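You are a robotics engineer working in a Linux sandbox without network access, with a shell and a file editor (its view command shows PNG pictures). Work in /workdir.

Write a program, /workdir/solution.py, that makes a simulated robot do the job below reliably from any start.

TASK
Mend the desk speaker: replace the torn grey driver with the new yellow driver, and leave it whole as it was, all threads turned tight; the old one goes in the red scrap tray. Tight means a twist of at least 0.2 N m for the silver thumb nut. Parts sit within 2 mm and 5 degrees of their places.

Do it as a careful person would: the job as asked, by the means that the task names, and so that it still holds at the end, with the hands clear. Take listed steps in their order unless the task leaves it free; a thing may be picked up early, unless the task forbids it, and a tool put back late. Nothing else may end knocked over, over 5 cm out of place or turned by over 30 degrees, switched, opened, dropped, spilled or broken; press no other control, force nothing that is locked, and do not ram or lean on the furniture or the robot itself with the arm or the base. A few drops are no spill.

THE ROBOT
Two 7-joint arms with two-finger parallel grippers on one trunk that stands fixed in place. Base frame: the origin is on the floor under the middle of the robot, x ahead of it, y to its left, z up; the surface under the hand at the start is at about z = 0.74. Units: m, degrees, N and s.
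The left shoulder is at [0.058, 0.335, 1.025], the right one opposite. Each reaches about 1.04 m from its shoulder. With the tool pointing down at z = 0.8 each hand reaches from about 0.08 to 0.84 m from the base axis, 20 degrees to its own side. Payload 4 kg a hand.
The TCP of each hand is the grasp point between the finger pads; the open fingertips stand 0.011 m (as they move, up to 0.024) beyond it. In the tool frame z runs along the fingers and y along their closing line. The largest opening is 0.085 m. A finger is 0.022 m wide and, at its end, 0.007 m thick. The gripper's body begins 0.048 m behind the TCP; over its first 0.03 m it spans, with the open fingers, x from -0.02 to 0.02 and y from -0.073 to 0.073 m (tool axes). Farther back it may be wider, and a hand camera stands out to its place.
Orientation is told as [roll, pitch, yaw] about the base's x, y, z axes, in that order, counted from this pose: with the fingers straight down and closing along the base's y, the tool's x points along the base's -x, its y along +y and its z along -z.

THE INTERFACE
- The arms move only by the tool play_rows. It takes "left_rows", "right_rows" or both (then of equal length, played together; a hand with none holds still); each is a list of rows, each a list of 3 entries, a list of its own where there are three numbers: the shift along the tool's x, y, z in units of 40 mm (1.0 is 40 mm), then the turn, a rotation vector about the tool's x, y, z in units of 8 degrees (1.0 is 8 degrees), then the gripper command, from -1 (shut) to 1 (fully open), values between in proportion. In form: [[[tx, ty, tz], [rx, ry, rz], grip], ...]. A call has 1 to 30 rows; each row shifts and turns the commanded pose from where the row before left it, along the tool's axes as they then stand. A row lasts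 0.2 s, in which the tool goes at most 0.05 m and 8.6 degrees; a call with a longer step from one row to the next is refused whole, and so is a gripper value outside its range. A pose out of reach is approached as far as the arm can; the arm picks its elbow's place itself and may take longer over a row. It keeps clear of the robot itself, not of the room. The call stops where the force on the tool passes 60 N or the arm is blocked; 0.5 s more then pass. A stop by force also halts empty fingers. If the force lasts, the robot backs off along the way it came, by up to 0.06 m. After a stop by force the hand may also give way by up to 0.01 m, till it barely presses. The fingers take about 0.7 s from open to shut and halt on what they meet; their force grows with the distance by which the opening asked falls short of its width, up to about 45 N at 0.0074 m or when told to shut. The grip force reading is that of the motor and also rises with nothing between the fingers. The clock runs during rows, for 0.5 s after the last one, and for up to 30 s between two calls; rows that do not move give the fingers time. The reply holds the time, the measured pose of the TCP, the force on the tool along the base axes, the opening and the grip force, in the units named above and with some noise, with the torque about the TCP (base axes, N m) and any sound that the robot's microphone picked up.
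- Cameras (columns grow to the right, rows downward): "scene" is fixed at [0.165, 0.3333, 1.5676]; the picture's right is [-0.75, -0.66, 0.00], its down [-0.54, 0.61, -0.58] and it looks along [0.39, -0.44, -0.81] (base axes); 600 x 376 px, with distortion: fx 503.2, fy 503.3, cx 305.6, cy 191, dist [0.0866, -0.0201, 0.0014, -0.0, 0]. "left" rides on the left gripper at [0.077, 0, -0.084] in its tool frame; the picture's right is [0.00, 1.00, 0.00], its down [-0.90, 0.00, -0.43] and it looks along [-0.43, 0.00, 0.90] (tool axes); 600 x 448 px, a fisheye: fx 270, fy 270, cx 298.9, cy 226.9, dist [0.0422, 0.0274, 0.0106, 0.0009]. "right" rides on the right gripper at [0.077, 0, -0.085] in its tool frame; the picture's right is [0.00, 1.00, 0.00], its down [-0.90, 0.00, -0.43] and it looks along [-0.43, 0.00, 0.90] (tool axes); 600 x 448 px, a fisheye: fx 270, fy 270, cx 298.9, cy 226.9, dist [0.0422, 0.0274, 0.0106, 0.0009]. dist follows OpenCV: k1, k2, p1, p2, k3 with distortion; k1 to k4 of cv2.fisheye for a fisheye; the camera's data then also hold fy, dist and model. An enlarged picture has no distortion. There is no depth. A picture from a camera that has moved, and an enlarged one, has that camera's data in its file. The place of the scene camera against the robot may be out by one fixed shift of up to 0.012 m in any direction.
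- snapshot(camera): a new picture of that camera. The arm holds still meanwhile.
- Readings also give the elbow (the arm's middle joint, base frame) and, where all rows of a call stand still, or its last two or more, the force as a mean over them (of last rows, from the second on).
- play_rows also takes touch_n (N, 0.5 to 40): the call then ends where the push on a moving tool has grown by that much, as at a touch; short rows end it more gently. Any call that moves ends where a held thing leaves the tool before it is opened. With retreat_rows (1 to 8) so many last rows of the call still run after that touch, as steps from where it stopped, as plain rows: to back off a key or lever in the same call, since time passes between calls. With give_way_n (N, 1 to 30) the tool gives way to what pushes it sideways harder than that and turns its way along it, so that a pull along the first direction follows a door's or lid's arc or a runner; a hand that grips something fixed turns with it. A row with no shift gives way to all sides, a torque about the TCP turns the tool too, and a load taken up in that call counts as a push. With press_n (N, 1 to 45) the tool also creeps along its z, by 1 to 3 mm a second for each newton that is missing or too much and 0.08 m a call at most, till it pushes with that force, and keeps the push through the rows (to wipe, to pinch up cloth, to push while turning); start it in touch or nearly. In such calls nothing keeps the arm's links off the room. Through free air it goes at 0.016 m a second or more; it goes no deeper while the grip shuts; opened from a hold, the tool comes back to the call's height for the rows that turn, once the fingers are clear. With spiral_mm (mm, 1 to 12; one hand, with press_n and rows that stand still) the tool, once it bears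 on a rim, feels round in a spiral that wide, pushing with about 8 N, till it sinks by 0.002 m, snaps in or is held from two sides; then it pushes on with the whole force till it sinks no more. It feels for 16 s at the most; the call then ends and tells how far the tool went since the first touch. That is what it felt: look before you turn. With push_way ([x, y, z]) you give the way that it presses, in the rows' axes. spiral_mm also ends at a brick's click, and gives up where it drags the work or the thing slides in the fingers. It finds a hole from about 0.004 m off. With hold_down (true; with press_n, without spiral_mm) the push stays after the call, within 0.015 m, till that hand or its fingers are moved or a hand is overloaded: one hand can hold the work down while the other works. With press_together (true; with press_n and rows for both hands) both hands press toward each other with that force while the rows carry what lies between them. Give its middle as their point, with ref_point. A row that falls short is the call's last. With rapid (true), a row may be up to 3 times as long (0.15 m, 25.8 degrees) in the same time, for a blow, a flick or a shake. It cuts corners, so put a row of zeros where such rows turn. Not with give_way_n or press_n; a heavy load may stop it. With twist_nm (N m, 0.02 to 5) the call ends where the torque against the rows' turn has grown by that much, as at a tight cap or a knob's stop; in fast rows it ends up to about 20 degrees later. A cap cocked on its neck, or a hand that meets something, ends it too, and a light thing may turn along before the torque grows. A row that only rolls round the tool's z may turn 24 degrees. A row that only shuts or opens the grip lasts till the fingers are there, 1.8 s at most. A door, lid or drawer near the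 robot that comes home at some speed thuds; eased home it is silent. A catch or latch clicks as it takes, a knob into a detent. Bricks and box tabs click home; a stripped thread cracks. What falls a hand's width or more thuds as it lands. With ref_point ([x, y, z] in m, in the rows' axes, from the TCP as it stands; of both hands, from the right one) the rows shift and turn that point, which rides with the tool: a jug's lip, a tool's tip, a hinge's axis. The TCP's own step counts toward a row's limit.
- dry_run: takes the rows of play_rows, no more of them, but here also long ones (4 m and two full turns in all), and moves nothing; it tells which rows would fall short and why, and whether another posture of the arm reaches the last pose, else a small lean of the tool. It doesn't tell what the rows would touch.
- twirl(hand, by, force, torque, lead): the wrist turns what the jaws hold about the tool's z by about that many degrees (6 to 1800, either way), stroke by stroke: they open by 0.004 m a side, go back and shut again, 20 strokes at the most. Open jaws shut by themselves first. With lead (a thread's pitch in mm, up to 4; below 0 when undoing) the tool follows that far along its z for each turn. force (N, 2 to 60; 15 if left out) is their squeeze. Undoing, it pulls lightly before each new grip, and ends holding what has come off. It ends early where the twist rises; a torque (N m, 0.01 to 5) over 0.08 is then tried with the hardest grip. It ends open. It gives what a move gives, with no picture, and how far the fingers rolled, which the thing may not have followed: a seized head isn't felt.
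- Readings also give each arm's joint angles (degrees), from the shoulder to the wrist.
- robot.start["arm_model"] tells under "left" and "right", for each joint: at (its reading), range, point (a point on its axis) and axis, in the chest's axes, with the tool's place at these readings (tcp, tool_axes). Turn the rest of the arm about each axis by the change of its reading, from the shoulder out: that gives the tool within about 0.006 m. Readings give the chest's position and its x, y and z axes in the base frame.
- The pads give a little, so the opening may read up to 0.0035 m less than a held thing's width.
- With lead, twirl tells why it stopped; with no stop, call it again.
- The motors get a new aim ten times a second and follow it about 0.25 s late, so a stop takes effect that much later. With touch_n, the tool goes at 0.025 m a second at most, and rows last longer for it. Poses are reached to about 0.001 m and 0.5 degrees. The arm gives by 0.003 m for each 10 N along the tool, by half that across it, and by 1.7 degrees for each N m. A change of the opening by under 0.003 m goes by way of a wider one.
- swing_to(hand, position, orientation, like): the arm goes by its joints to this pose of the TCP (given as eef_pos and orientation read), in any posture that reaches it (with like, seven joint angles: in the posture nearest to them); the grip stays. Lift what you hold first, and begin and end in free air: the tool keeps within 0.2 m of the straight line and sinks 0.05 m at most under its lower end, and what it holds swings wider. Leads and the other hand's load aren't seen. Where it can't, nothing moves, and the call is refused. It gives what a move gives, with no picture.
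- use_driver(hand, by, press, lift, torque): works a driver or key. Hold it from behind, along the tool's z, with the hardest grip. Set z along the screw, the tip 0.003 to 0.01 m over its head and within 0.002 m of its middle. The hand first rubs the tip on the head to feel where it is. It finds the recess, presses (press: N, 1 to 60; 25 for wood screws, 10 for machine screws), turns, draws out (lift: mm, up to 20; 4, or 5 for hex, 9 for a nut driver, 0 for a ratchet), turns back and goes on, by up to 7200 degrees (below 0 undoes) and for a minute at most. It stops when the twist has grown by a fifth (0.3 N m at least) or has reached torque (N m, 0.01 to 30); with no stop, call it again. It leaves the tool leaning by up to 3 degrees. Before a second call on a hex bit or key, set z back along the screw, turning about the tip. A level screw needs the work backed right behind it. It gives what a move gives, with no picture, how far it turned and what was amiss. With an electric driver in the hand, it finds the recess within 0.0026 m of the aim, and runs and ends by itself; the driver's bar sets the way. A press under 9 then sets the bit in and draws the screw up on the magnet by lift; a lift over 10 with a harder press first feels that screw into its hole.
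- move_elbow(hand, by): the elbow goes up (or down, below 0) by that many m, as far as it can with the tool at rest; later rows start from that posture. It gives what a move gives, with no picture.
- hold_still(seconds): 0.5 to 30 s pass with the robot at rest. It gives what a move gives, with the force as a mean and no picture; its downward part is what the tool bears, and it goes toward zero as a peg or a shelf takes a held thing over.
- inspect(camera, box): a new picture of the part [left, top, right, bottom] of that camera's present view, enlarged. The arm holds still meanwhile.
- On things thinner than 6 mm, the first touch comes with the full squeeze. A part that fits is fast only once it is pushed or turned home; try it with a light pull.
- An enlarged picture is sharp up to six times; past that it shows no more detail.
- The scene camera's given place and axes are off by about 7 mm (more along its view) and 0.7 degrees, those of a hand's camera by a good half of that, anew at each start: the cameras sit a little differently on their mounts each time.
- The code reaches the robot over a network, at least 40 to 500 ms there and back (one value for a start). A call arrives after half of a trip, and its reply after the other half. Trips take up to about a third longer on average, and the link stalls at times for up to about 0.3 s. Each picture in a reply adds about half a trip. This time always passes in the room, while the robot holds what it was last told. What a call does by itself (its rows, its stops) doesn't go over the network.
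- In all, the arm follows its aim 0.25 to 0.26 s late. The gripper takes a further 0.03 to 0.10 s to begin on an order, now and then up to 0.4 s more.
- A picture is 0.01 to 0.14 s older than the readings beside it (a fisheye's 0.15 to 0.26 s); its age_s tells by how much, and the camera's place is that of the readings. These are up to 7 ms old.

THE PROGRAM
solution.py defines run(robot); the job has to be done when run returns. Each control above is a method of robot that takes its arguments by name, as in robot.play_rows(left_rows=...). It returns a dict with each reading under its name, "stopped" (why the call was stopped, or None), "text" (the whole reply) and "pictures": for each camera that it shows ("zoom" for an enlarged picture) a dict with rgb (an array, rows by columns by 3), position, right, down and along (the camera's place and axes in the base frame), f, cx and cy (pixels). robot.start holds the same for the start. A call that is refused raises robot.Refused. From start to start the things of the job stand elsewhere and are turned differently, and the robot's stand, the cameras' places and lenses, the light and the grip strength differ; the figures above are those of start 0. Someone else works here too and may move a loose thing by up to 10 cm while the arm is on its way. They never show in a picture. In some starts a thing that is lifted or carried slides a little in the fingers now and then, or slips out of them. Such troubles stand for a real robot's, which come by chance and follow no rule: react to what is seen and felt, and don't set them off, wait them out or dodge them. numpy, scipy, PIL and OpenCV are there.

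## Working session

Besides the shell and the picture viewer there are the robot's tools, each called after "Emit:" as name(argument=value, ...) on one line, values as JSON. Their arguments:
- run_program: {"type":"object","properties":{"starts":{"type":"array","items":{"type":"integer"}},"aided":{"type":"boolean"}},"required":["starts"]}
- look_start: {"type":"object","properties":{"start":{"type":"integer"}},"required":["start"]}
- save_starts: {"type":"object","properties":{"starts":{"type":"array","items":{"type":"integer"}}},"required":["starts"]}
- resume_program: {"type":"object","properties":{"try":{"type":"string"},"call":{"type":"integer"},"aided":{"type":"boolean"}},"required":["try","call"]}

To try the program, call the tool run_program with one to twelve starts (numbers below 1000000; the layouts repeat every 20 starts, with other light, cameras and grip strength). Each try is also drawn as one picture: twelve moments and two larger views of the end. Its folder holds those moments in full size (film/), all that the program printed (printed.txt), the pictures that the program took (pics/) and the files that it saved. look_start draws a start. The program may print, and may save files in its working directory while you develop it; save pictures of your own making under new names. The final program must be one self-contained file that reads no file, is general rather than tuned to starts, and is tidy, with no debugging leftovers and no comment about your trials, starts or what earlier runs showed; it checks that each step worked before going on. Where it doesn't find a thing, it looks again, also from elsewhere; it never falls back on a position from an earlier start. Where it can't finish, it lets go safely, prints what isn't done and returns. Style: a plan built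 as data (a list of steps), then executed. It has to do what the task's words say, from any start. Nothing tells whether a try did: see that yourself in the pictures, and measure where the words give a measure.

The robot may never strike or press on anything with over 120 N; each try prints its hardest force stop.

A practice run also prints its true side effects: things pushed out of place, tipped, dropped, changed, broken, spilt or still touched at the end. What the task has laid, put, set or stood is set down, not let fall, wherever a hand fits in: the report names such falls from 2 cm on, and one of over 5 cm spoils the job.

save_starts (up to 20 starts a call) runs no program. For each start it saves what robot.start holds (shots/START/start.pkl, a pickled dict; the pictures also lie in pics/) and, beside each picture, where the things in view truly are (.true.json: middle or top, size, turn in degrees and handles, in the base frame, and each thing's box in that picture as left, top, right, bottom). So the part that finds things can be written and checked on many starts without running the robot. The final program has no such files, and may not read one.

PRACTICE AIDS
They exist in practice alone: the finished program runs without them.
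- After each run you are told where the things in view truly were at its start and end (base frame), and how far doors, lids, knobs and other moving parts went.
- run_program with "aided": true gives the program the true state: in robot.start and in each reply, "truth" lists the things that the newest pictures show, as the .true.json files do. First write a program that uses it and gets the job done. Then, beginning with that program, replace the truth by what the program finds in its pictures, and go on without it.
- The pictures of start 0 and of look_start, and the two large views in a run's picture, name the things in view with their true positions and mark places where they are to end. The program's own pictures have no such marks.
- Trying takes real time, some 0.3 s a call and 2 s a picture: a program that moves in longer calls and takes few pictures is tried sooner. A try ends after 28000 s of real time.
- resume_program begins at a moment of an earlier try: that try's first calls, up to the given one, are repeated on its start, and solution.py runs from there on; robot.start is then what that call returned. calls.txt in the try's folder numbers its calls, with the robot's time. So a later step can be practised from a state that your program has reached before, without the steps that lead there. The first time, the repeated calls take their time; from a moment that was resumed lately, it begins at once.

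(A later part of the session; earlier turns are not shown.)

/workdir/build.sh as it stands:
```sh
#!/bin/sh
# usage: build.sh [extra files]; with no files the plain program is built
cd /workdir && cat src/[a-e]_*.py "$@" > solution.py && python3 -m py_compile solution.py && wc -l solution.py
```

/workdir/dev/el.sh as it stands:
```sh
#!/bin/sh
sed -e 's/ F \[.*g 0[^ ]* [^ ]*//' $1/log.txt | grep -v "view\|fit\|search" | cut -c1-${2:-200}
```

Emit:
run_program(starts=[261,247,253], aided=true)

```text
start 261: the program ran to its end; ended at 955 s after 577 calls; force stops 0; side effects: none; picture: runs/056_start261/film.png
truly, at the start (base frame, m): wooden speaker cabinet middle [0.435, -0.152, 0.796], turned -135.0 degrees; new yellow driver middle [0.447, -0.336, 0.758], turned -103.0 degrees; black clamp plate middle [0.452, -0.135, 0.82], turned -135.0 degrees; silver grille middle [0.452, -0.135, 0.826], turned -135.0 degrees; red rubber washer middle [0.486, -0.102, 0.835], turned -135.0 degrees; red rubber washer middle [0.419, -0.169, 0.835], turned -135.0 degrees; silver thumb nut middle [0.486, -0.102, 0.847], turned -135.0 degrees; silver thumb nut middle [0.419, -0.169, 0.847], turned -135.0 degrees; torn grey driver middle [0.452, -0.135, 0.8], turned -135.0 degrees; scrap top [0.51, 0.105, 0.744], turned -90.0 degrees; red scrap tray middle [0.51, 0.105, 0.755], turned -90.0 degrees; press plate middle [0.495, 0.315, 0.757], turned -90.0 degrees; desk speaker leaflet middle [0.671, -0.181, 0.873], turned -91.0 degrees; red silicone pad middle [0.325, 0.305, 0.744], turned 0.0 degrees
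truly, at the end (base frame, m): wooden speaker cabinet middle [0.431, -0.151, 0.796], turned -135.0 degrees; new yellow driver middle [0.449, -0.133, 0.8], turned -49.0 degrees; black clamp plate middle [0.449, -0.135, 0.82], turned -136.0 degrees; silver grille middle [0.449, -0.134, 0.826], turned -135.0 degrees; red rubber washer middle [0.483, -0.101, 0.835], turned -156.0 degrees; red rubber washer middle [0.415, -0.167, 0.835], turned -161.0 degrees; silver thumb nut middle [0.482, -0.101, 0.847], turned -168.0 degrees; silver thumb nut middle [0.415, -0.167, 0.847], turned -73.0 degrees; torn grey driver middle [0.51, 0.105, 0.762], turned -147.0 degrees; scrap top [0.51, 0.105, 0.744], turned -90.0 degrees; desk speaker leaflet middle [0.671, -0.181, 0.873], turned -91.0 degrees; black thumb nut middle [0.282, 0.439, 0.747], turned -90.0 degrees; yellow buffer middle [0.342, 0.45, 0.746], turned -90.0 degrees; black thumb nut middle [0.282, 0.501, 0.747], turned -90.0 degrees; yellow buffer middle [0.342, 0.505, 0.746], turned -90.0 degrees; red silicone pad middle [0.325, 0.305, 0.744], turned 0.0 degrees
295 remove inner washer: the inner washer has left the fingers
487 install grille: the grille doesn't go into its place
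955 The speaker is mended.

start 247: the program ran to its end; ended at 1012 s after 559 calls; force stops 0; side effects: none; picture: runs/056_start247/film.png
truly, at the start (base frame, m): wooden speaker cabinet middle [0.409, -0.09, 0.796], turned -100.0 degrees; new yellow driver middle [0.48, -0.182, 0.758], turned -77.0 degrees; black clamp plate middle [0.413, -0.066, 0.82], turned -100.0 degrees; silver grille middle [0.413, -0.066, 0.826], turned -100.0 degrees; red rubber washer middle [0.422, -0.02, 0.835], turned -100.0 degrees; red rubber washer middle [0.405, -0.113, 0.835], turned -100.0 degrees; silver thumb nut middle [0.422, -0.02, 0.847], turned -100.0 degrees; silver thumb nut middle [0.405, -0.113, 0.847], turned -100.0 degrees; torn grey driver middle [0.413, -0.066, 0.8], turned -100.0 degrees; scrap top [0.431, 0.127, 0.744], turned 103.0 degrees; red scrap tray middle [0.431, 0.127, 0.755], turned 103.0 degrees; desk speaker leaflet middle [0.686, -0.084, 0.873], turned -101.0 degrees; red silicone pad middle [0.375, 0.455, 0.744], turned 0.0 degrees
truly, at the end (base frame, m): wooden speaker cabinet middle [0.408, -0.088, 0.796], turned -99.0 degrees; new yellow driver middle [0.413, -0.065, 0.8], turned -162.0 degrees; black clamp plate middle [0.412, -0.065, 0.82], turned -99.0 degrees; silver grille middle [0.412, -0.065, 0.826], turned -99.0 degrees; red rubber washer middle [0.42, -0.018, 0.835], turned -101.0 degrees; red rubber washer middle [0.404, -0.111, 0.835], turned -77.0 degrees; silver thumb nut middle [0.42, -0.018, 0.847], turned -21.0 degrees; silver thumb nut middle [0.405, -0.111, 0.847], turned -93.0 degrees; torn grey driver middle [0.431, 0.127, 0.762], turned -100.0 degrees; scrap top [0.431, 0.127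, 0.744], turned 103.0 degrees; red scrap tray middle [0.431, 0.127, 0.755], turned 103.0 degrees; red silicone pad middle [0.375, 0.455, 0.744], turned 0.0 degrees; desk speaker leaflet middle [0.686, -0.084, 0.873], turned -101.0 degrees; black thumb nut middle [0.332, 0.589, 0.747], turned -90.0 degrees; yellow buffer middle [0.392, 0.6, 0.746], turned -90.0 degrees; press plate middle [0.545, 0.465, 0.757], turned -90.0 degrees
1012 The speaker is mended.

start 253: the program ran to its end; ended at 1232 s after 640 calls; force stops 0; side effects: none; picture: runs/056_start253/film.png
truly, at the start (base frame, m): wooden speaker cabinet middle [0.438, -0.146, 0.796], turned -122.0 degrees; new yellow driver middle [0.465, -0.349, 0.758], turned -97.0 degrees; black clamp plate middle [0.451, -0.126, 0.82], turned -122.0 degrees; silver grille middle [0.451, -0.126, 0.826], turned -122.0 degrees; red rubber washer middle [0.475, -0.086, 0.835], turned -122.0 degrees; red rubber washer middle [0.426, -0.166, 0.835], turned -122.0 degrees; silver thumb nut middle [0.475, -0.086, 0.847], turned -122.0 degrees; silver thumb nut middle [0.426, -0.166, 0.847], turned -122.0 degrees; torn grey driver middle [0.451, -0.126, 0.8], turned -122.0 degrees; scrap top [0.51, 0.105, 0.744], turned -90.0 degrees; red scrap tray middle [0.51, 0.105, 0.755], turned -90.0 degrees; press plate middle [0.495, 0.315, 0.757], turned -90.0 degrees; red silicone pad middle [0.325, 0.305, 0.744], turned 0.0 degrees; desk speaker leaflet middle [0.694, -0.125, 0.873], turned -89.0 degrees; yellow buffer middle [0.342, 0.45, 0.746], turned -90.0 degrees
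truly, at the end (base frame, m): wooden speaker cabinet middle [0.436, -0.145, 0.796], turned -122.0 degrees; new yellow driver middle [0.448, -0.125, 0.8], turned -143.0 degrees; black clamp plate middle [0.448, -0.124, 0.82], turned -122.0 degrees; silver grille middle [0.449, -0.125, 0.826], turned -122.0 degrees; red rubber washer middle [0.474, -0.084, 0.835], turned -132.0 degrees; red rubber washer middle [0.423, -0.164, 0.835], turned -102.0 degrees; silver thumb nut middle [0.473, -0.084, 0.847], turned 36.0 degrees; silver thumb nut middle [0.423, -0.164, 0.847], turned -64.0 degrees; torn grey driver middle [0.509, 0.103, 0.762], turned -111.0 degrees; scrap top [0.51, 0.105, 0.744], turned -90.0 degrees; desk speaker leaflet middle [0.694, -0.125, 0.873], turned -89.0 degrees; yellow buffer middle [0.342, 0.45, 0.746], turned -90.0 degrees; black thumb nut middle [0.282, 0.439, 0.747], turned -90.0 degrees; yellow buffer middle [0.342, 0.505, 0.746], turned -90.0 degrees; black thumb nut middle [0.282, 0.501, 0.747], turned -90.0 degrees; red scrap tray middle [0.51, 0.105, 0.755], turned -90.0 degrees
386 remove outer washer: stopped in row 12 (right hand): the held thing left the tool; the commanded pose is now the measured one
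542 install new driver: stopped in row 8 (right hand): the held thing left the tool; the commanded pose is now the measured one
710 install inner washer: stopped in row 12 (right hand): the held thing left the tool; the commanded pose is now the measured one
1232 The speaker is mended.
```

```bash
cd /workdir/dev; python3 t_elbow.py 056; for n in 261 247 253; do ./el.sh ../runs/056_start$n | tail -8; grep -c -i "short" ../runs/056_start$n/log.txt; grep -i "blocked" ../runs/056_start$n/log.txt | head -3; done
```

```text
{0: 0.415, 1: 0.315, 2: 0.415, 3: 0.365, 4: 0.415, 6: 0.265, 7: 0.465, 9: 0.315, 10: 0.265, 11: 0.315, 12: 0.215, 13: 0.315, 14: 0.215, 15: 0.315, 16: 0.365, 17: 0.365, 18: 0.265, 19: 0.365, 5: 0.365, 8: 0.465}
056_start247 lim -0.42 edge-lim 0.115 turn_to 0.08(-231) ELBOW 0.08(-23) lower_over 0.10(-190)
056_start253 lim -0.57 edge-lim 0.110 turn_to 0.11(-219) grip_nut 0.12(-189) lower_over 0.19(-190)
056_start261 lim -0.57 edge-lim 0.115 turn_to 0.09(-210) grip_nut 0.12(-189) ELBOW 0.19(-3)
572 tighten     949.1 [ 0.4164 -0.1665  0.8624] y-275 e [0.8 0.4 0.7] [0.2 0.1 0.2] J [34, 26, 14, 113, -9, 43, -110] el [0.21, -0.23, 1.41]  
== check inner nut sim 949 real 895
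573 travel      950.7 [ 0.4168 -0.1662  0.8963] y-275 e [1.1 0.4 0.3] [0.2 0.1 0.2] J [35, 22, 15, 110, -8, 49, -111] el [0.19, -0.24, 1.41]  
== check outer nut sim 951 real 897
575 travel      952.5 [ 0.4812 -0.1003  0.8973] y-275 e [-0.1  0.4  1.3] [0.2 0.1 0.2] J [38, 32, 14, 93, -9, 56, -115] el [0.24, -0.2, 1.38]  
== withdraw sim 952 real 899
577 travel      954.6 [ 0.4832 -0.1001  1.0402] y-275 e [1.9 0.5 0.2] [-0.2 -0.1 -0.4] J [39, 24, 16, 77, -6, 80, -118] el [0.2, -0.22, 1.4]  
## The speaker is mended.
0
554 tighten    1004.9 [ 0.405  -0.1111  0.8623] y-269 e [ 0.4 -0.2  0.9] [ 0.1 -0.2 -0. ] J [30, 27, -4, 109, 3, 43, -124] el [0.23, -0.24, 1.4]  
== check inner nut sim 1005 real 911
555 travel     1006.6 [ 0.4051 -0.1115  0.8956] y-269 e [ 0.6 -1.1 -0.4] [ 0.1 -0.2 -0. ] J [29, 24, -4, 107, 2, 49, -123] el [0.21, -0.25, 1.41]  
== check outer nut sim 1007 real 912
557 travel     1009.0 [ 0.4186 -0.0168  0.8957] y-269 e [-0.5  0.9 -0.3] [ 0.1 -0.2 -0. ] J [38, 31, -5, 94, 3, 55, -133] el [0.24, -0.2, 1.38]  
== withdraw sim 1009 real 914
559 travel     1011.6 [ 0.4202 -0.0168  1.0395] y-269 e [ 1.2  0.6 -0.5] [ 0.1 -0.2 -0. ] J [38, 24, -5, 78, 2, 78, -131] el [0.2, -0.23, 1.41]  
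## The speaker is mended.
0
635 tighten    1225.0 [ 0.4221 -0.1641  0.8629] y-235 e [-0.3 -0.   1.4] [ 0.1 -0.2 -0. ] J [7, 28, -24, 111, 16, 44, -94] el [0.26, -0.31, 1.4]  
== check inner nut sim 1225 real 1101
636 travel     1226.8 [ 0.4236 -0.1642  0.8962] y-235 e [0.5 0.1 0.2] [ 0.1 -0.2 -0.1] J [6, 25, -25, 108, 13, 50, -92] el [0.24, -0.32, 1.41]  
== check outer nut sim 1227 real 1102
638 travel     1229.4 [ 0.473  -0.0828  0.8961] y-235 e [0.1 1.  0.1] [ 0.1  0.1 -0. ] J [15, 34, -24, 92, 16, 57, -99] el [0.29, -0.27, 1.38]  
== withdraw sim 1229 real 1104
640 travel     1232.3 [ 0.4732 -0.0844  1.0403] y-235 e [ 0.3 -0.9  0.3] [ 0.1  0.1 -0. ] J [15, 26, -25, 76, 11, 80, -94] el [0.24, -0.29, 1.4]  
## The speaker is mended.
0
```

```bash
cd /workdir; ./build.sh; cmp solution.py bak/solution_056.py && echo same; awk 'length>120' solution.py | wc -l; grep -n -i -E "open\(|pickle|truth|debug|trial|start [0-9]|layout" solution.py; python3 -m pyflakes solution.py 2>&1 | head
```

```text
1765 solution.py
same
0
python3.13: No module named pyflakes
```

Emit:
run_program(starts=[281,282,283,284,285,286,287,288,289,290])

```text
start 281: the program ran to its end; ended at 1067 s after 555 calls; force stops 0; side effects: none; picture: runs/057_start281/film.png
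truly, at the start (base frame, m): wooden speaker cabinet middle [0.435, -0.152, 0.796], turned -135.0 degrees; new yellow driver middle [0.447, -0.336, 0.758], turned -103.0 degrees; black clamp plate middle [0.452, -0.135, 0.82], turned -135.0 degrees; silver grille middle [0.452, -0.135, 0.826], turned -135.0 degrees; red rubber washer middle [0.486, -0.102, 0.835], turned -135.0 degrees; red rubber washer middle [0.419, -0.169, 0.835], turned -135.0 degrees; silver thumb nut middle [0.486, -0.102, 0.847], turned -135.0 degrees; silver thumb nut middle [0.419, -0.169, 0.847], turned -135.0 degrees; torn grey driver middle [0.452, -0.135, 0.8], turned -135.0 degrees; scrap top [0.51, 0.105, 0.744], turned -90.0 degrees; desk speaker leaflet middle [0.671, -0.181, 0.873], turned -91.0 degrees; red scrap tray middle [0.51, 0.105, 0.755], turned -90.0 degrees; press plate middle [0.495, 0.315, 0.757], turned -90.0 degrees; red silicone pad middle [0.325, 0.305, 0.744], turned 0.0 degrees
truly, at the end (base frame, m): wooden speaker cabinet middle [0.434, -0.153, 0.796], turned -136.0 degrees; new yellow driver middle [0.452, -0.136, 0.8], turned -49.0 degrees; black clamp plate middle [0.451, -0.137, 0.82], turned -136.0 degrees; silver grille middle [0.451, -0.136, 0.826], turned -137.0 degrees; red rubber washer middle [0.485, -0.103, 0.835], turned -160.0 degrees; red rubber washer middle [0.416, -0.168, 0.835], turned -120.0 degrees; silver thumb nut middle [0.485, -0.104, 0.847], turned -160.0 degrees; silver thumb nut middle [0.417, -0.168, 0.847], turned -38.0 degrees; torn grey driver middle [0.51, 0.106, 0.762], turned -147.0 degrees; scrap top [0.51, 0.105, 0.744], turned -90.0 degrees; desk speaker leaflet middle [0.671, -0.181, 0.873], turned -91.0 degrees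; yellow buffer middle [0.342, 0.45, 0.746], turned -90.0 degrees; black thumb nut middle [0.282, 0.439, 0.747], turned -90.0 degrees; black thumb nut middle [0.282, 0.501, 0.747], turned -90.0 degrees; yellow buffer middle [0.342, 0.505, 0.746], turned -90.0 degrees; red silicone pad middle [0.325, 0.305, 0.744], turned 0.0 degrees
start nut outer nut: the outer nut doesn't go into its place
The speaker is mended.

start 282: the program ran to its end; ended at 956 s after 541 calls; force stops 0; side effects: none; picture: runs/057_start282/film.png
truly, at the start (base frame, m): wooden speaker cabinet middle [0.449, -0.02, 0.796], turned -101.0 degrees; new yellow driver middle [0.476, -0.258, 0.758], turned -97.0 degrees; black clamp plate middle [0.453, 0.004, 0.82], turned -101.0 degrees; silver grille middle [0.453, 0.004, 0.826], turned -101.0 degrees; red rubber washer middle [0.462, 0.05, 0.835], turned -101.0 degrees; red rubber washer middle [0.445, -0.043, 0.835], turned -101.0 degrees; silver thumb nut middle [0.462, 0.05, 0.847], turned -101.0 degrees; silver thumb nut middle [0.445, -0.043, 0.847], turned -101.0 degrees; torn grey driver middle [0.453, 0.004, 0.8], turned -101.0 degrees; scrap top [0.56, 0.205, 0.744], turned -90.0 degrees; red scrap tray middle [0.56, 0.205, 0.755], turned -90.0 degrees; press plate middle [0.545, 0.415, 0.757], turned -90.0 degrees; desk speaker leaflet middle [0.727, -0.121, 0.873], turned -94.0 degrees; red silicone pad middle [0.375, 0.405, 0.744], turned 0.0 degrees
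truly, at the end (base frame, m): wooden speaker cabinet middle [0.446, -0.018, 0.796], turned -102.0 degrees; new yellow driver middle [0.452, 0.005, 0.8], turned -100.0 degrees; black clamp plate middle [0.451, 0.006, 0.82], turned -102.0 degrees; silver grille middle [0.452, 0.006, 0.826], turned -102.0 degrees; red rubber washer middle [0.462, 0.052, 0.835], turned -103.0 degrees; red rubber washer middle [0.442, -0.04, 0.835], turned -82.0 degrees; silver thumb nut middle [0.461, 0.052, 0.847], turned -50.0 degrees; silver thumb nut middle [0.441, -0.04, 0.847], turned 41.0 degrees; torn grey driver middle [0.557, 0.202, 0.762], turned -100.0 degrees; scrap top [0.56, 0.205, 0.744], turned -90.0 degrees; red silicone pad middle [0.375, 0.405, 0.744], turned 0.0 degrees; red scrap tray middle [0.56, 0.205, 0.755], turned -90.0 degrees; black thumb nut middle [0.332, 0.539, 0.747], turned -90.0 degrees; yellow buffer middle [0.392, 0.55, 0.746], turned -90.0 degrees; black thumb nut middle [0.332, 0.601, 0.747], turned -90.0 degrees; desk speaker leaflet middle [0.727, -0.121, 0.873], turned -94.0 degrees
The speaker is mended.

start 283: the program ran to its end; ended at 1208 s after 573 calls; force stops 0; side effects: none; picture: runs/057_start283/film.png
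truly, at the start (base frame, m): wooden speaker cabinet middle [0.49, -0.166, 0.796], turned -91.0 degrees; new yellow driver middle [0.516, -0.3, 0.758], turned -82.0 degrees; black clamp plate middle [0.49, -0.142, 0.82], turned -91.0 degrees; silver grille middle [0.49, -0.142, 0.826], turned -91.0 degrees; red rubber washer middle [0.491, -0.095, 0.835], turned -91.0 degrees; red rubber washer middle [0.489, -0.189, 0.835], turned -91.0 degrees; silver thumb nut middle [0.491, -0.095, 0.847], turned -91.0 degrees; silver thumb nut middle [0.489, -0.189, 0.847], turned -91.0 degrees; torn grey driver middle [0.49, -0.142, 0.8], turned -91.0 degrees; scrap top [0.487, 0.077, 0.744], turned -170.0 degrees; red scrap tray middle [0.487, 0.077, 0.755], turned -170.0 degrees; desk speaker leaflet middle [0.687, -0.079, 0.873], turned -87.0 degrees; press plate middle [0.495, 0.365, 0.757], turned -90.0 degrees; red silicone pad middle [0.325, 0.355, 0.744], turned 0.0 degrees
truly, at the end (base frame, m): wooden speaker cabinet middle [0.49, -0.167, 0.796], turned -90.0 degrees; new yellow driver middle [0.491, -0.143, 0.8], turned -81.0 degrees; black clamp plate middle [0.491, -0.143, 0.82], turned -91.0 degrees; silver grille middle [0.491, -0.143, 0.826], turned -90.0 degrees; red rubber washer middle [0.49, -0.096, 0.835], turned -92.0 degrees; red rubber washer middle [0.49, -0.19, 0.835], turned -77.0 degrees; silver thumb nut middle [0.491, -0.096, 0.847], turned -42.0 degrees; silver thumb nut middle [0.49, -0.19, 0.847], turned -43.0 degrees; torn grey driver middle [0.488, 0.079, 0.762], turned -91.0 degrees; scrap top [0.487, 0.077, 0.744], turned -170.0 degrees; desk speaker leaflet middle [0.687, -0.079, 0.873], turned -87.0 degrees; red scrap tray middle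 [0.487, 0.077, 0.755], turned -170.0 degrees; red silicone pad middle [0.325, 0.355, 0.744], turned 0.0 degrees; black thumb nut middle [0.282, 0.489, 0.747], turned -90.0 degrees; yellow buffer middle [0.342, 0.5, 0.746], turned -90.0 degrees; black thumb nut middle [0.282, 0.551, 0.747], turned -90.0 degrees
install clamp plate: the clamp plate isn't where it was seen
The speaker is mended.

start 284: the program ran to its end; ended at 1067 s after 534 calls; force stops 0; side effects: none; picture: runs/057_start284/film.png
truly, at the start (base frame, m): wooden speaker cabinet middle [0.438, -0.02, 0.796], turned -68.0 degrees; new yellow driver middle [0.549, -0.202, 0.758], turned -79.0 degrees; black clamp plate middle [0.429, 0.002, 0.82], turned -68.0 degrees; silver grille middle [0.429, 0.002, 0.826], turned -68.0 degrees; red rubber washer middle [0.411, 0.045, 0.835], turned -68.0 degrees; red rubber washer middle [0.446, -0.042, 0.835], turned -68.0 degrees; silver thumb nut middle [0.411, 0.045, 0.847], turned -68.0 degrees; silver thumb nut middle [0.446, -0.042, 0.847], turned -68.0 degrees; torn grey driver middle [0.429, 0.002, 0.8], turned -68.0 degrees; scrap top [0.56, 0.205, 0.744], turned -90.0 degrees; red scrap tray middle [0.56, 0.205, 0.755], turned -90.0 degrees; red silicone pad middle [0.375, 0.405, 0.744], turned 0.0 degrees; press plate middle [0.545, 0.415, 0.757], turned -90.0 degrees; desk speaker leaflet middle [0.742, 0.012, 0.873], turned -92.0 degrees; yellow buffer middle [0.392, 0.55, 0.746], turned -90.0 degrees; black thumb nut middle [0.332, 0.539, 0.747], turned -90.0 degrees
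truly, at the end (base frame, m): wooden speaker cabinet middle [0.441, -0.021, 0.796], turned -69.0 degrees; new yellow driver middle [0.433, 0.002, 0.8], turned -82.0 degrees; black clamp plate middle [0.434, 0.001, 0.82], turned -69.0 degrees; silver grille middle [0.432, 0.0, 0.826], turned -69.0 degrees; red rubber washer middle [0.416, 0.045, 0.835], turned -73.0 degrees; red rubber washer middle [0.45, -0.043, 0.835], turned -60.0 degrees; silver thumb nut middle [0.416, 0.045, 0.847], turned -17.0 degrees; silver thumb nut middle [0.449, -0.042, 0.847], turned -30.0 degrees; torn grey driver middle [0.559, 0.204, 0.762], turned -72.0 degrees; scrap top [0.56, 0.205, 0.744], turned -90.0 degrees; red silicone pad middle [0.375, 0.405, 0.744], turned 0.0 degrees; black thumb nut middle [0.332, 0.539, 0.747], turned -90.0 degrees; red scrap tray middle [0.56, 0.205, 0.755], turned -90.0 degrees; yellow buffer middle [0.392, 0.55, 0.746], turned -90.0 degrees; black thumb nut middle [0.332, 0.601, 0.747], turned -90.0 degrees; desk speaker leaflet middle [0.742, 0.012, 0.873], turned -92.0 degrees
The speaker is mended.

start 285: the program ran to its end; ended at 1129 s after 600 calls; force stops 0; side effects: none; picture: runs/057_start285/film.png
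truly, at the start (base frame, m): wooden speaker cabinet middle [0.386, -0.219, 0.796], turned -65.0 degrees; new yellow driver middle [0.512, -0.338, 0.758], turned -90.0 degrees; black clamp plate middle [0.375, -0.197, 0.82], turned -65.0 degrees; silver grille middle [0.375, -0.197, 0.826], turned -65.0 degrees; red rubber washer middle [0.355, -0.155, 0.835], turned -65.0 degrees; red rubber washer middle [0.396, -0.24, 0.835], turned -65.0 degrees; silver thumb nut middle [0.355, -0.155, 0.847], turned -65.0 degrees; silver thumb nut middle [0.396, -0.24, 0.847], turned -65.0 degrees; torn grey driver middle [0.375, -0.197, 0.8], turned -65.0 degrees; scrap top [0.428, 0.063, 0.744], turned 55.0 degrees; red scrap tray middle [0.428, 0.063, 0.755], turned 55.0 degrees; desk speaker leaflet middle [0.668, -0.147, 0.873], turned -88.0 degrees
truly, at the end (base frame, m): wooden speaker cabinet middle [0.383, -0.226, 0.796], turned -66.0 degrees; new yellow driver middle [0.373, -0.205, 0.8], turned -95.0 degrees; black clamp plate middle [0.374, -0.204, 0.82], turned -65.0 degrees; silver grille middle [0.373, -0.204, 0.826], turned -66.0 degrees; red rubber washer middle [0.354, -0.162, 0.835], turned -52.0 degrees; red rubber washer middle [0.392, -0.247, 0.835], turned -99.0 degrees; silver thumb nut middle [0.354, -0.161, 0.847], turned 14.0 degrees; silver thumb nut middle [0.392, -0.247, 0.847], turned -76.0 degrees; torn grey driver middle [0.428, 0.064, 0.762], turned -63.0 degrees; scrap top [0.428, 0.063, 0.744], turned 55.0 degrees; black thumb nut middle [0.282, 0.489, 0.747], turned -90.0 degrees; red silicone pad middle [0.325, 0.355, 0.744], turned 0.0 degrees; yellow buffer middle [0.342, 0.5, 0.746], turned -90.0 degrees; black thumb nut middle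 [0.282, 0.551, 0.747], turned -90.0 degrees; yellow buffer middle [0.342, 0.555, 0.746], turned -90.0 degrees; red scrap tray middle [0.428, 0.063, 0.755], turned 55.0 degrees
install clamp plate: the clamp plate isn't where it was seen
install clamp plate: stopped in row 7 (right hand): the held thing left the tool; the commanded pose is now the measured one
install grille: stopped in row 9 (right hand): the held thing left the tool; the commanded pose is now the measured one
The speaker is mended.

start 286: the program ran to its end; ended at 1073 s after 531 calls; force stops 0; side effects: none; picture: runs/057_start286/film.png
truly, at the start (base frame, m): wooden speaker cabinet middle [0.45, -0.242, 0.796], turned -116.0 degrees; new yellow driver middle [0.474, -0.383, 0.758], turned -101.0 degrees; black clamp plate middle [0.461, -0.22, 0.82], turned -116.0 degrees; silver grille middle [0.461, -0.22, 0.826], turned -116.0 degrees; red rubber washer middle [0.481, -0.178, 0.835], turned -116.0 degrees; red rubber washer middle [0.44, -0.263, 0.835], turned -116.0 degrees; silver thumb nut middle [0.481, -0.178, 0.847], turned -116.0 degrees; silver thumb nut middle [0.44, -0.263, 0.847], turned -116.0 degrees; torn grey driver middle [0.461, -0.22, 0.8], turned -116.0 degrees; scrap top [0.462, -0.03, 0.744], turned -17.0 degrees; desk speaker leaflet middle [0.688, -0.155, 0.873], turned -93.0 degrees; red scrap tray middle [0.462, -0.03, 0.755], turned -17.0 degrees
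truly, at the end (base frame, m): wooden speaker cabinet middle [0.444, -0.243, 0.796], turned -119.0 degrees; new yellow driver middle [0.455, -0.222, 0.8], turned -139.0 degrees; black clamp plate middle [0.455, -0.222, 0.82], turned -119.0 degrees; silver grille middle [0.455, -0.223, 0.826], turned -119.0 degrees; red rubber washer middle [0.478, -0.181, 0.835], turned 7.0 degrees; red rubber washer middle [0.433, -0.264, 0.835], turned -97.0 degrees; silver thumb nut middle [0.478, -0.181, 0.847], turned 51.0 degrees; silver thumb nut middle [0.433, -0.263, 0.847], turned -71.0 degrees; torn grey driver middle [0.463, -0.031, 0.762], turned -113.0 degrees; scrap top [0.462, -0.03, 0.744], turned -17.0 degrees; desk speaker leaflet middle [0.688, -0.155, 0.873], turned -93.0 degrees; red scrap tray middle [0.462, -0.03, 0.755], turned -17.0 degrees; yellow buffer middle [0.342, 0.4, 0.746], turned -90.0 degrees; yellow buffer middle [0.342, 0.455, 0.746], turned -90.0 degrees; black thumb nut middle [0.282, 0.389, 0.747], turned -90.0 degrees; black thumb nut middle [0.282, 0.451, 0.747], turned -90.0 degrees
The speaker is mended.

start 287: the program ran to its end; ended at 966 s after 551 calls; force stops 0; side effects: none; picture: runs/057_start287/film.png
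truly, at the start (base frame, m): wooden speaker cabinet middle [0.409, -0.09, 0.796], turned -100.0 degrees; new yellow driver middle [0.48, -0.182, 0.758], turned -77.0 degrees; black clamp plate middle [0.413, -0.066, 0.82], turned -100.0 degrees; silver grille middle [0.413, -0.066, 0.826], turned -100.0 degrees; red rubber washer middle [0.422, -0.02, 0.835], turned -100.0 degrees; red rubber washer middle [0.405, -0.113, 0.835], turned -100.0 degrees; silver thumb nut middle [0.422, -0.02, 0.847], turned -100.0 degrees; silver thumb nut middle [0.405, -0.113, 0.847], turned -100.0 degrees; torn grey driver middle [0.413, -0.066, 0.8], turned -100.0 degrees; scrap top [0.431, 0.127, 0.744], turned 103.0 degrees; red scrap tray middle [0.431, 0.127, 0.755], turned 103.0 degrees; desk speaker leaflet middle [0.685, -0.084, 0.873], turned -101.0 degrees
truly, at the end (base frame, m): wooden speaker cabinet middle [0.407, -0.089, 0.796], turned -101.0 degrees; new yellow driver middle [0.412, -0.067, 0.8], turned -159.0 degrees; black clamp plate middle [0.411, -0.066, 0.82], turned -101.0 degrees; silver grille middle [0.411, -0.067, 0.826], turned -101.0 degrees; red rubber washer middle [0.42, -0.02, 0.835], turned -120.0 degrees; red rubber washer middle [0.402, -0.113, 0.835], turned -80.0 degrees; silver thumb nut middle [0.42, -0.02, 0.847], turned 55.0 degrees; silver thumb nut middle [0.402, -0.112, 0.847], turned 27.0 degrees; torn grey driver middle [0.43, 0.128, 0.762], turned -98.0 degrees; scrap top [0.431, 0.127, 0.744], turned 103.0 degrees; red scrap tray middle [0.431, 0.127, 0.755], turned 103.0 degrees; red silicone pad middle [0.375, 0.455, 0.744], turned 0.0 degrees; desk speaker leaflet middle [0.685, -0.084, 0.873], turned -101.0 degrees;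 black thumb nut middle [0.332, 0.589, 0.747], turned -90.0 degrees; yellow buffer middle [0.392, 0.6, 0.746], turned -90.0 degrees; press plate middle [0.545, 0.465, 0.757], turned -90.0 degrees
The speaker is mended.

start 288: the program ran to its end; ended at 337 s after 172 calls; force stops 0; side effects: none; picture: runs/057_start288/film.png
truly, at the start (base frame, m): wooden speaker cabinet middle [0.43, -0.16, 0.796], turned -23.0 degrees; black clamp plate middle [0.408, -0.15, 0.82], turned -23.0 degrees; silver grille middle [0.408, -0.15, 0.826], turned -23.0 degrees; red rubber washer middle [0.365, -0.132, 0.835], turned -23.0 degrees; red rubber washer middle [0.452, -0.169, 0.835], turned -23.0 degrees; silver thumb nut middle [0.365, -0.132, 0.847], turned -23.0 degrees; silver thumb nut middle [0.452, -0.169, 0.847], turned -23.0 degrees; torn grey driver middle [0.408, -0.15, 0.8], turned -23.0 degrees; scrap top [0.423, 0.092, 0.744], turned -76.0 degrees; red scrap tray middle [0.423, 0.092, 0.755], turned -76.0 degrees; desk speaker leaflet middle [0.693, -0.075, 0.873], turned -89.0 degrees
truly, at the end (base frame, m): wooden speaker cabinet middle [0.43, -0.16, 0.796], turned -23.0 degrees; black clamp plate middle [0.408, -0.15, 0.82], turned -23.0 degrees; silver grille middle [0.408, -0.15, 0.826], turned -23.0 degrees; red rubber washer middle [0.365, -0.132, 0.835], turned -23.0 degrees; red rubber washer middle [0.452, -0.169, 0.835], turned -23.0 degrees; silver thumb nut middle [0.365, -0.132, 0.847], turned -23.0 degrees; silver thumb nut middle [0.452, -0.169, 0.847], turned -23.0 degrees; torn grey driver middle [0.408, -0.15, 0.8], turned -23.0 degrees; scrap top [0.423, 0.092, 0.744], turned -76.0 degrees; desk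 speaker leaflet middle [0.693, -0.075, 0.873], turned -89.0 degrees; red silicone pad middle [0.375, 0.455, 0.744], turned 0.0 degrees; black thumb nut middle [0.332, 0.589, 0.747], turned -90.0 degrees; yellow buffer middle [0.392, 0.6, 0.746], turned -90.0 degrees; press plate middle [0.545, 0.465, 0.757], turned -90.0 degrees; black thumb nut middle [0.332, 0.651, 0.747], turned -90.0 degrees; yellow buffer middle [0.392, 0.655, 0.746], turned -90.0 degrees
survey: the new driver can't be found
survey: the new driver can't be found
survey: the new driver can't be found
survey: the new driver can't be found
survey: the new driver can't be found
survey: the new driver can't be found
survey: the new driver can't be found
survey: the new driver can't be found
survey: the new driver can't be found
survey: the new driver can't be found
Not done: survey; calibrate; unscrew inner nut; unscrew outer nut; remove inner washer; remove outer washer; remove grille; remove clamp plate; scrap old driver; install new driver; install clamp plate; install grille; install inner washer; install outer washer; start nut inner nut; run down inner nut; start nut outer nut; level outer nut and inner nut; tighten outer nut; tighten inner nut; check inner nut; check outer nut; withdraw

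start 289: the program ran to its end; ended at 883 s after 538 calls; force stops 0; side effects: none; picture: runs/057_start289/film.png
truly, at the start (base frame, m): wooden speaker cabinet middle [0.391, -0.182, 0.796], turned -130.0 degrees; new yellow driver middle [0.46, -0.327, 0.758], turned -82.0 degrees; black clamp plate middle [0.407, -0.163, 0.82], turned -130.0 degrees; silver grille middle [0.407, -0.163, 0.826], turned -130.0 degrees; red rubber washer middle [0.437, -0.128, 0.835], turned -130.0 degrees; red rubber washer middle [0.376, -0.199, 0.835], turned -130.0 degrees; silver thumb nut middle [0.437, -0.127, 0.847], turned -130.0 degrees; silver thumb nut middle [0.376, -0.199, 0.847], turned -130.0 degrees; torn grey driver middle [0.407, -0.163, 0.8], turned -130.0 degrees; scrap top [0.445, 0.035, 0.744], turned 33.0 degrees; desk speaker leaflet middle [0.673, -0.222, 0.873], turned -94.0 degrees; red scrap tray middle [0.445, 0.035, 0.755], turned 33.0 degrees; press plate middle [0.495, 0.315, 0.757], turned -90.0 degrees
truly, at the end (base frame, m): wooden speaker cabinet middle [0.39, -0.184, 0.796], turned -130.0 degrees; new yellow driver middle [0.405, -0.166, 0.8], turned -83.0 degrees; black clamp plate middle [0.405, -0.166, 0.82], turned -130.0 degrees; silver grille middle [0.405, -0.166, 0.826], turned -130.0 degrees; red rubber washer middle [0.435, -0.13, 0.835], turned -113.0 degrees; red rubber washer middle [0.374, -0.202, 0.835], turned -93.0 degrees; silver thumb nut middle [0.435, -0.13, 0.847], turned -47.0 degrees; silver thumb nut middle [0.375, -0.202, 0.847], turned -65.0 degrees; torn grey driver middle [0.445, 0.035, 0.762], turned -110.0 degrees; scrap top [0.445, 0.035, 0.744], turned 33.0 degrees;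 desk speaker leaflet middle [0.673, -0.222, 0.873], turned -94.0 degrees; red scrap tray middle [0.445, 0.035, 0.755], turned 33.0 degrees; black thumb nut middle [0.282, 0.439, 0.747], turned -90.0 degrees; yellow buffer middle [0.342, 0.45, 0.746], turned -90.0 degrees; black thumb nut middle [0.282, 0.501, 0.747], turned -90.0 degrees; yellow buffer middle [0.342, 0.505, 0.746], turned -90.0 degrees
The speaker is mended.

start 290: the program ran to its end; ended at 356 s after 172 calls; force stops 0; side effects: none; picture: runs/057_start290/film.png
truly, at the start (base frame, m): wooden speaker cabinet middle [0.501, -0.312, 0.81], turned -22.0 degrees; black clamp plate middle [0.477, -0.302, 0.83], turned -22.0 degrees; silver grille middle [0.475, -0.301, 0.836], turned -22.0 degrees; red rubber washer middle [0.431, -0.285, 0.839], turned -21.0 degrees; red rubber washer middle [0.518, -0.319, 0.852], turned -19.0 degrees; silver thumb nut middle [0.429, -0.284, 0.85], turned -22.0 degrees; silver thumb nut middle [0.516, -0.318, 0.863], turned -21.0 degrees; torn grey driver middle [0.479, -0.303, 0.81], turned -21.0 degrees; scrap top [0.517, -0.132, 0.744], turned 27.0 degrees; red scrap tray middle [0.517, -0.132, 0.755], turned 27.0 degrees; desk speaker leaflet middle [0.786, -0.224, 0.873], turned -88.0 degrees; press plate middle [0.595, 0.265, 0.757], turned -90.0 degrees; red silicone pad middle [0.425, 0.255, 0.744], turned 0.0 degrees
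truly, at the end (base frame, m): wooden speaker cabinet middle [0.452, -0.287, 0.81], turned -14.0 degrees; new yellow driver middle [0.554, -0.296, 0.759], turned -75.0 degrees; black clamp plate middle [0.426, -0.282, 0.83], turned -14.0 degrees; silver grille middle [0.425, -0.28, 0.837], turned -15.0 degrees; red rubber washer middle [0.379, -0.269, 0.839], turned -14.0 degrees; red rubber washer middle [0.469, -0.291, 0.852], turned -12.0 degrees; silver thumb nut middle [0.376, -0.268, 0.85], turned -14.0 degrees; silver thumb nut middle [0.467, -0.291, 0.864], turned -13.0 degrees; torn grey driver middle [0.429, -0.282, 0.81], turned -29.0 degrees; scrap top [0.517, -0.132, 0.744], turned 27.0 degrees; black thumb nut middle [0.382, 0.389, 0.747], turned -90.0 degrees; black thumb nut middle [0.382, 0.451, 0.747], turned -90.0 degrees; yellow buffer middle [0.442, 0.4, 0.746], turned -90.0 degrees; yellow buffer middle [0.442, 0.455, 0.746], turned -90.0 degrees; red scrap tray middle [0.517, -0.132, 0.755], turned 27.0 degrees; desk speaker leaflet middle [0.786, -0.224, 0.873], turned -88.0 degrees
survey: the cabinet and the new driver can't be found
survey: the cabinet and the new driver can't be found
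survey: the new driver can't be found
survey: the cabinet and the new driver can't be found
survey: the cabinet and the new driver can't be found
survey: the cabinet and the new driver can't be found
survey: the cabinet and the new driver can't be found
survey: the cabinet and the new driver can't be found
survey: the cabinet and the new driver can't be found
survey: the cabinet and the new driver can't be found
Not done: survey; calibrate; unscrew inner nut; unscrew outer nut; remove inner washer; remove outer washer; remove grille; remove clamp plate; scrap old driver; install new driver; install clamp plate; install grille; install inner washer; install outer washer; start nut inner nut; run down inner nut; start nut outer nut; level outer nut and inner nut; tighten outer nut; tighten inner nut; check inner nut; check outer nut; withdraw
```

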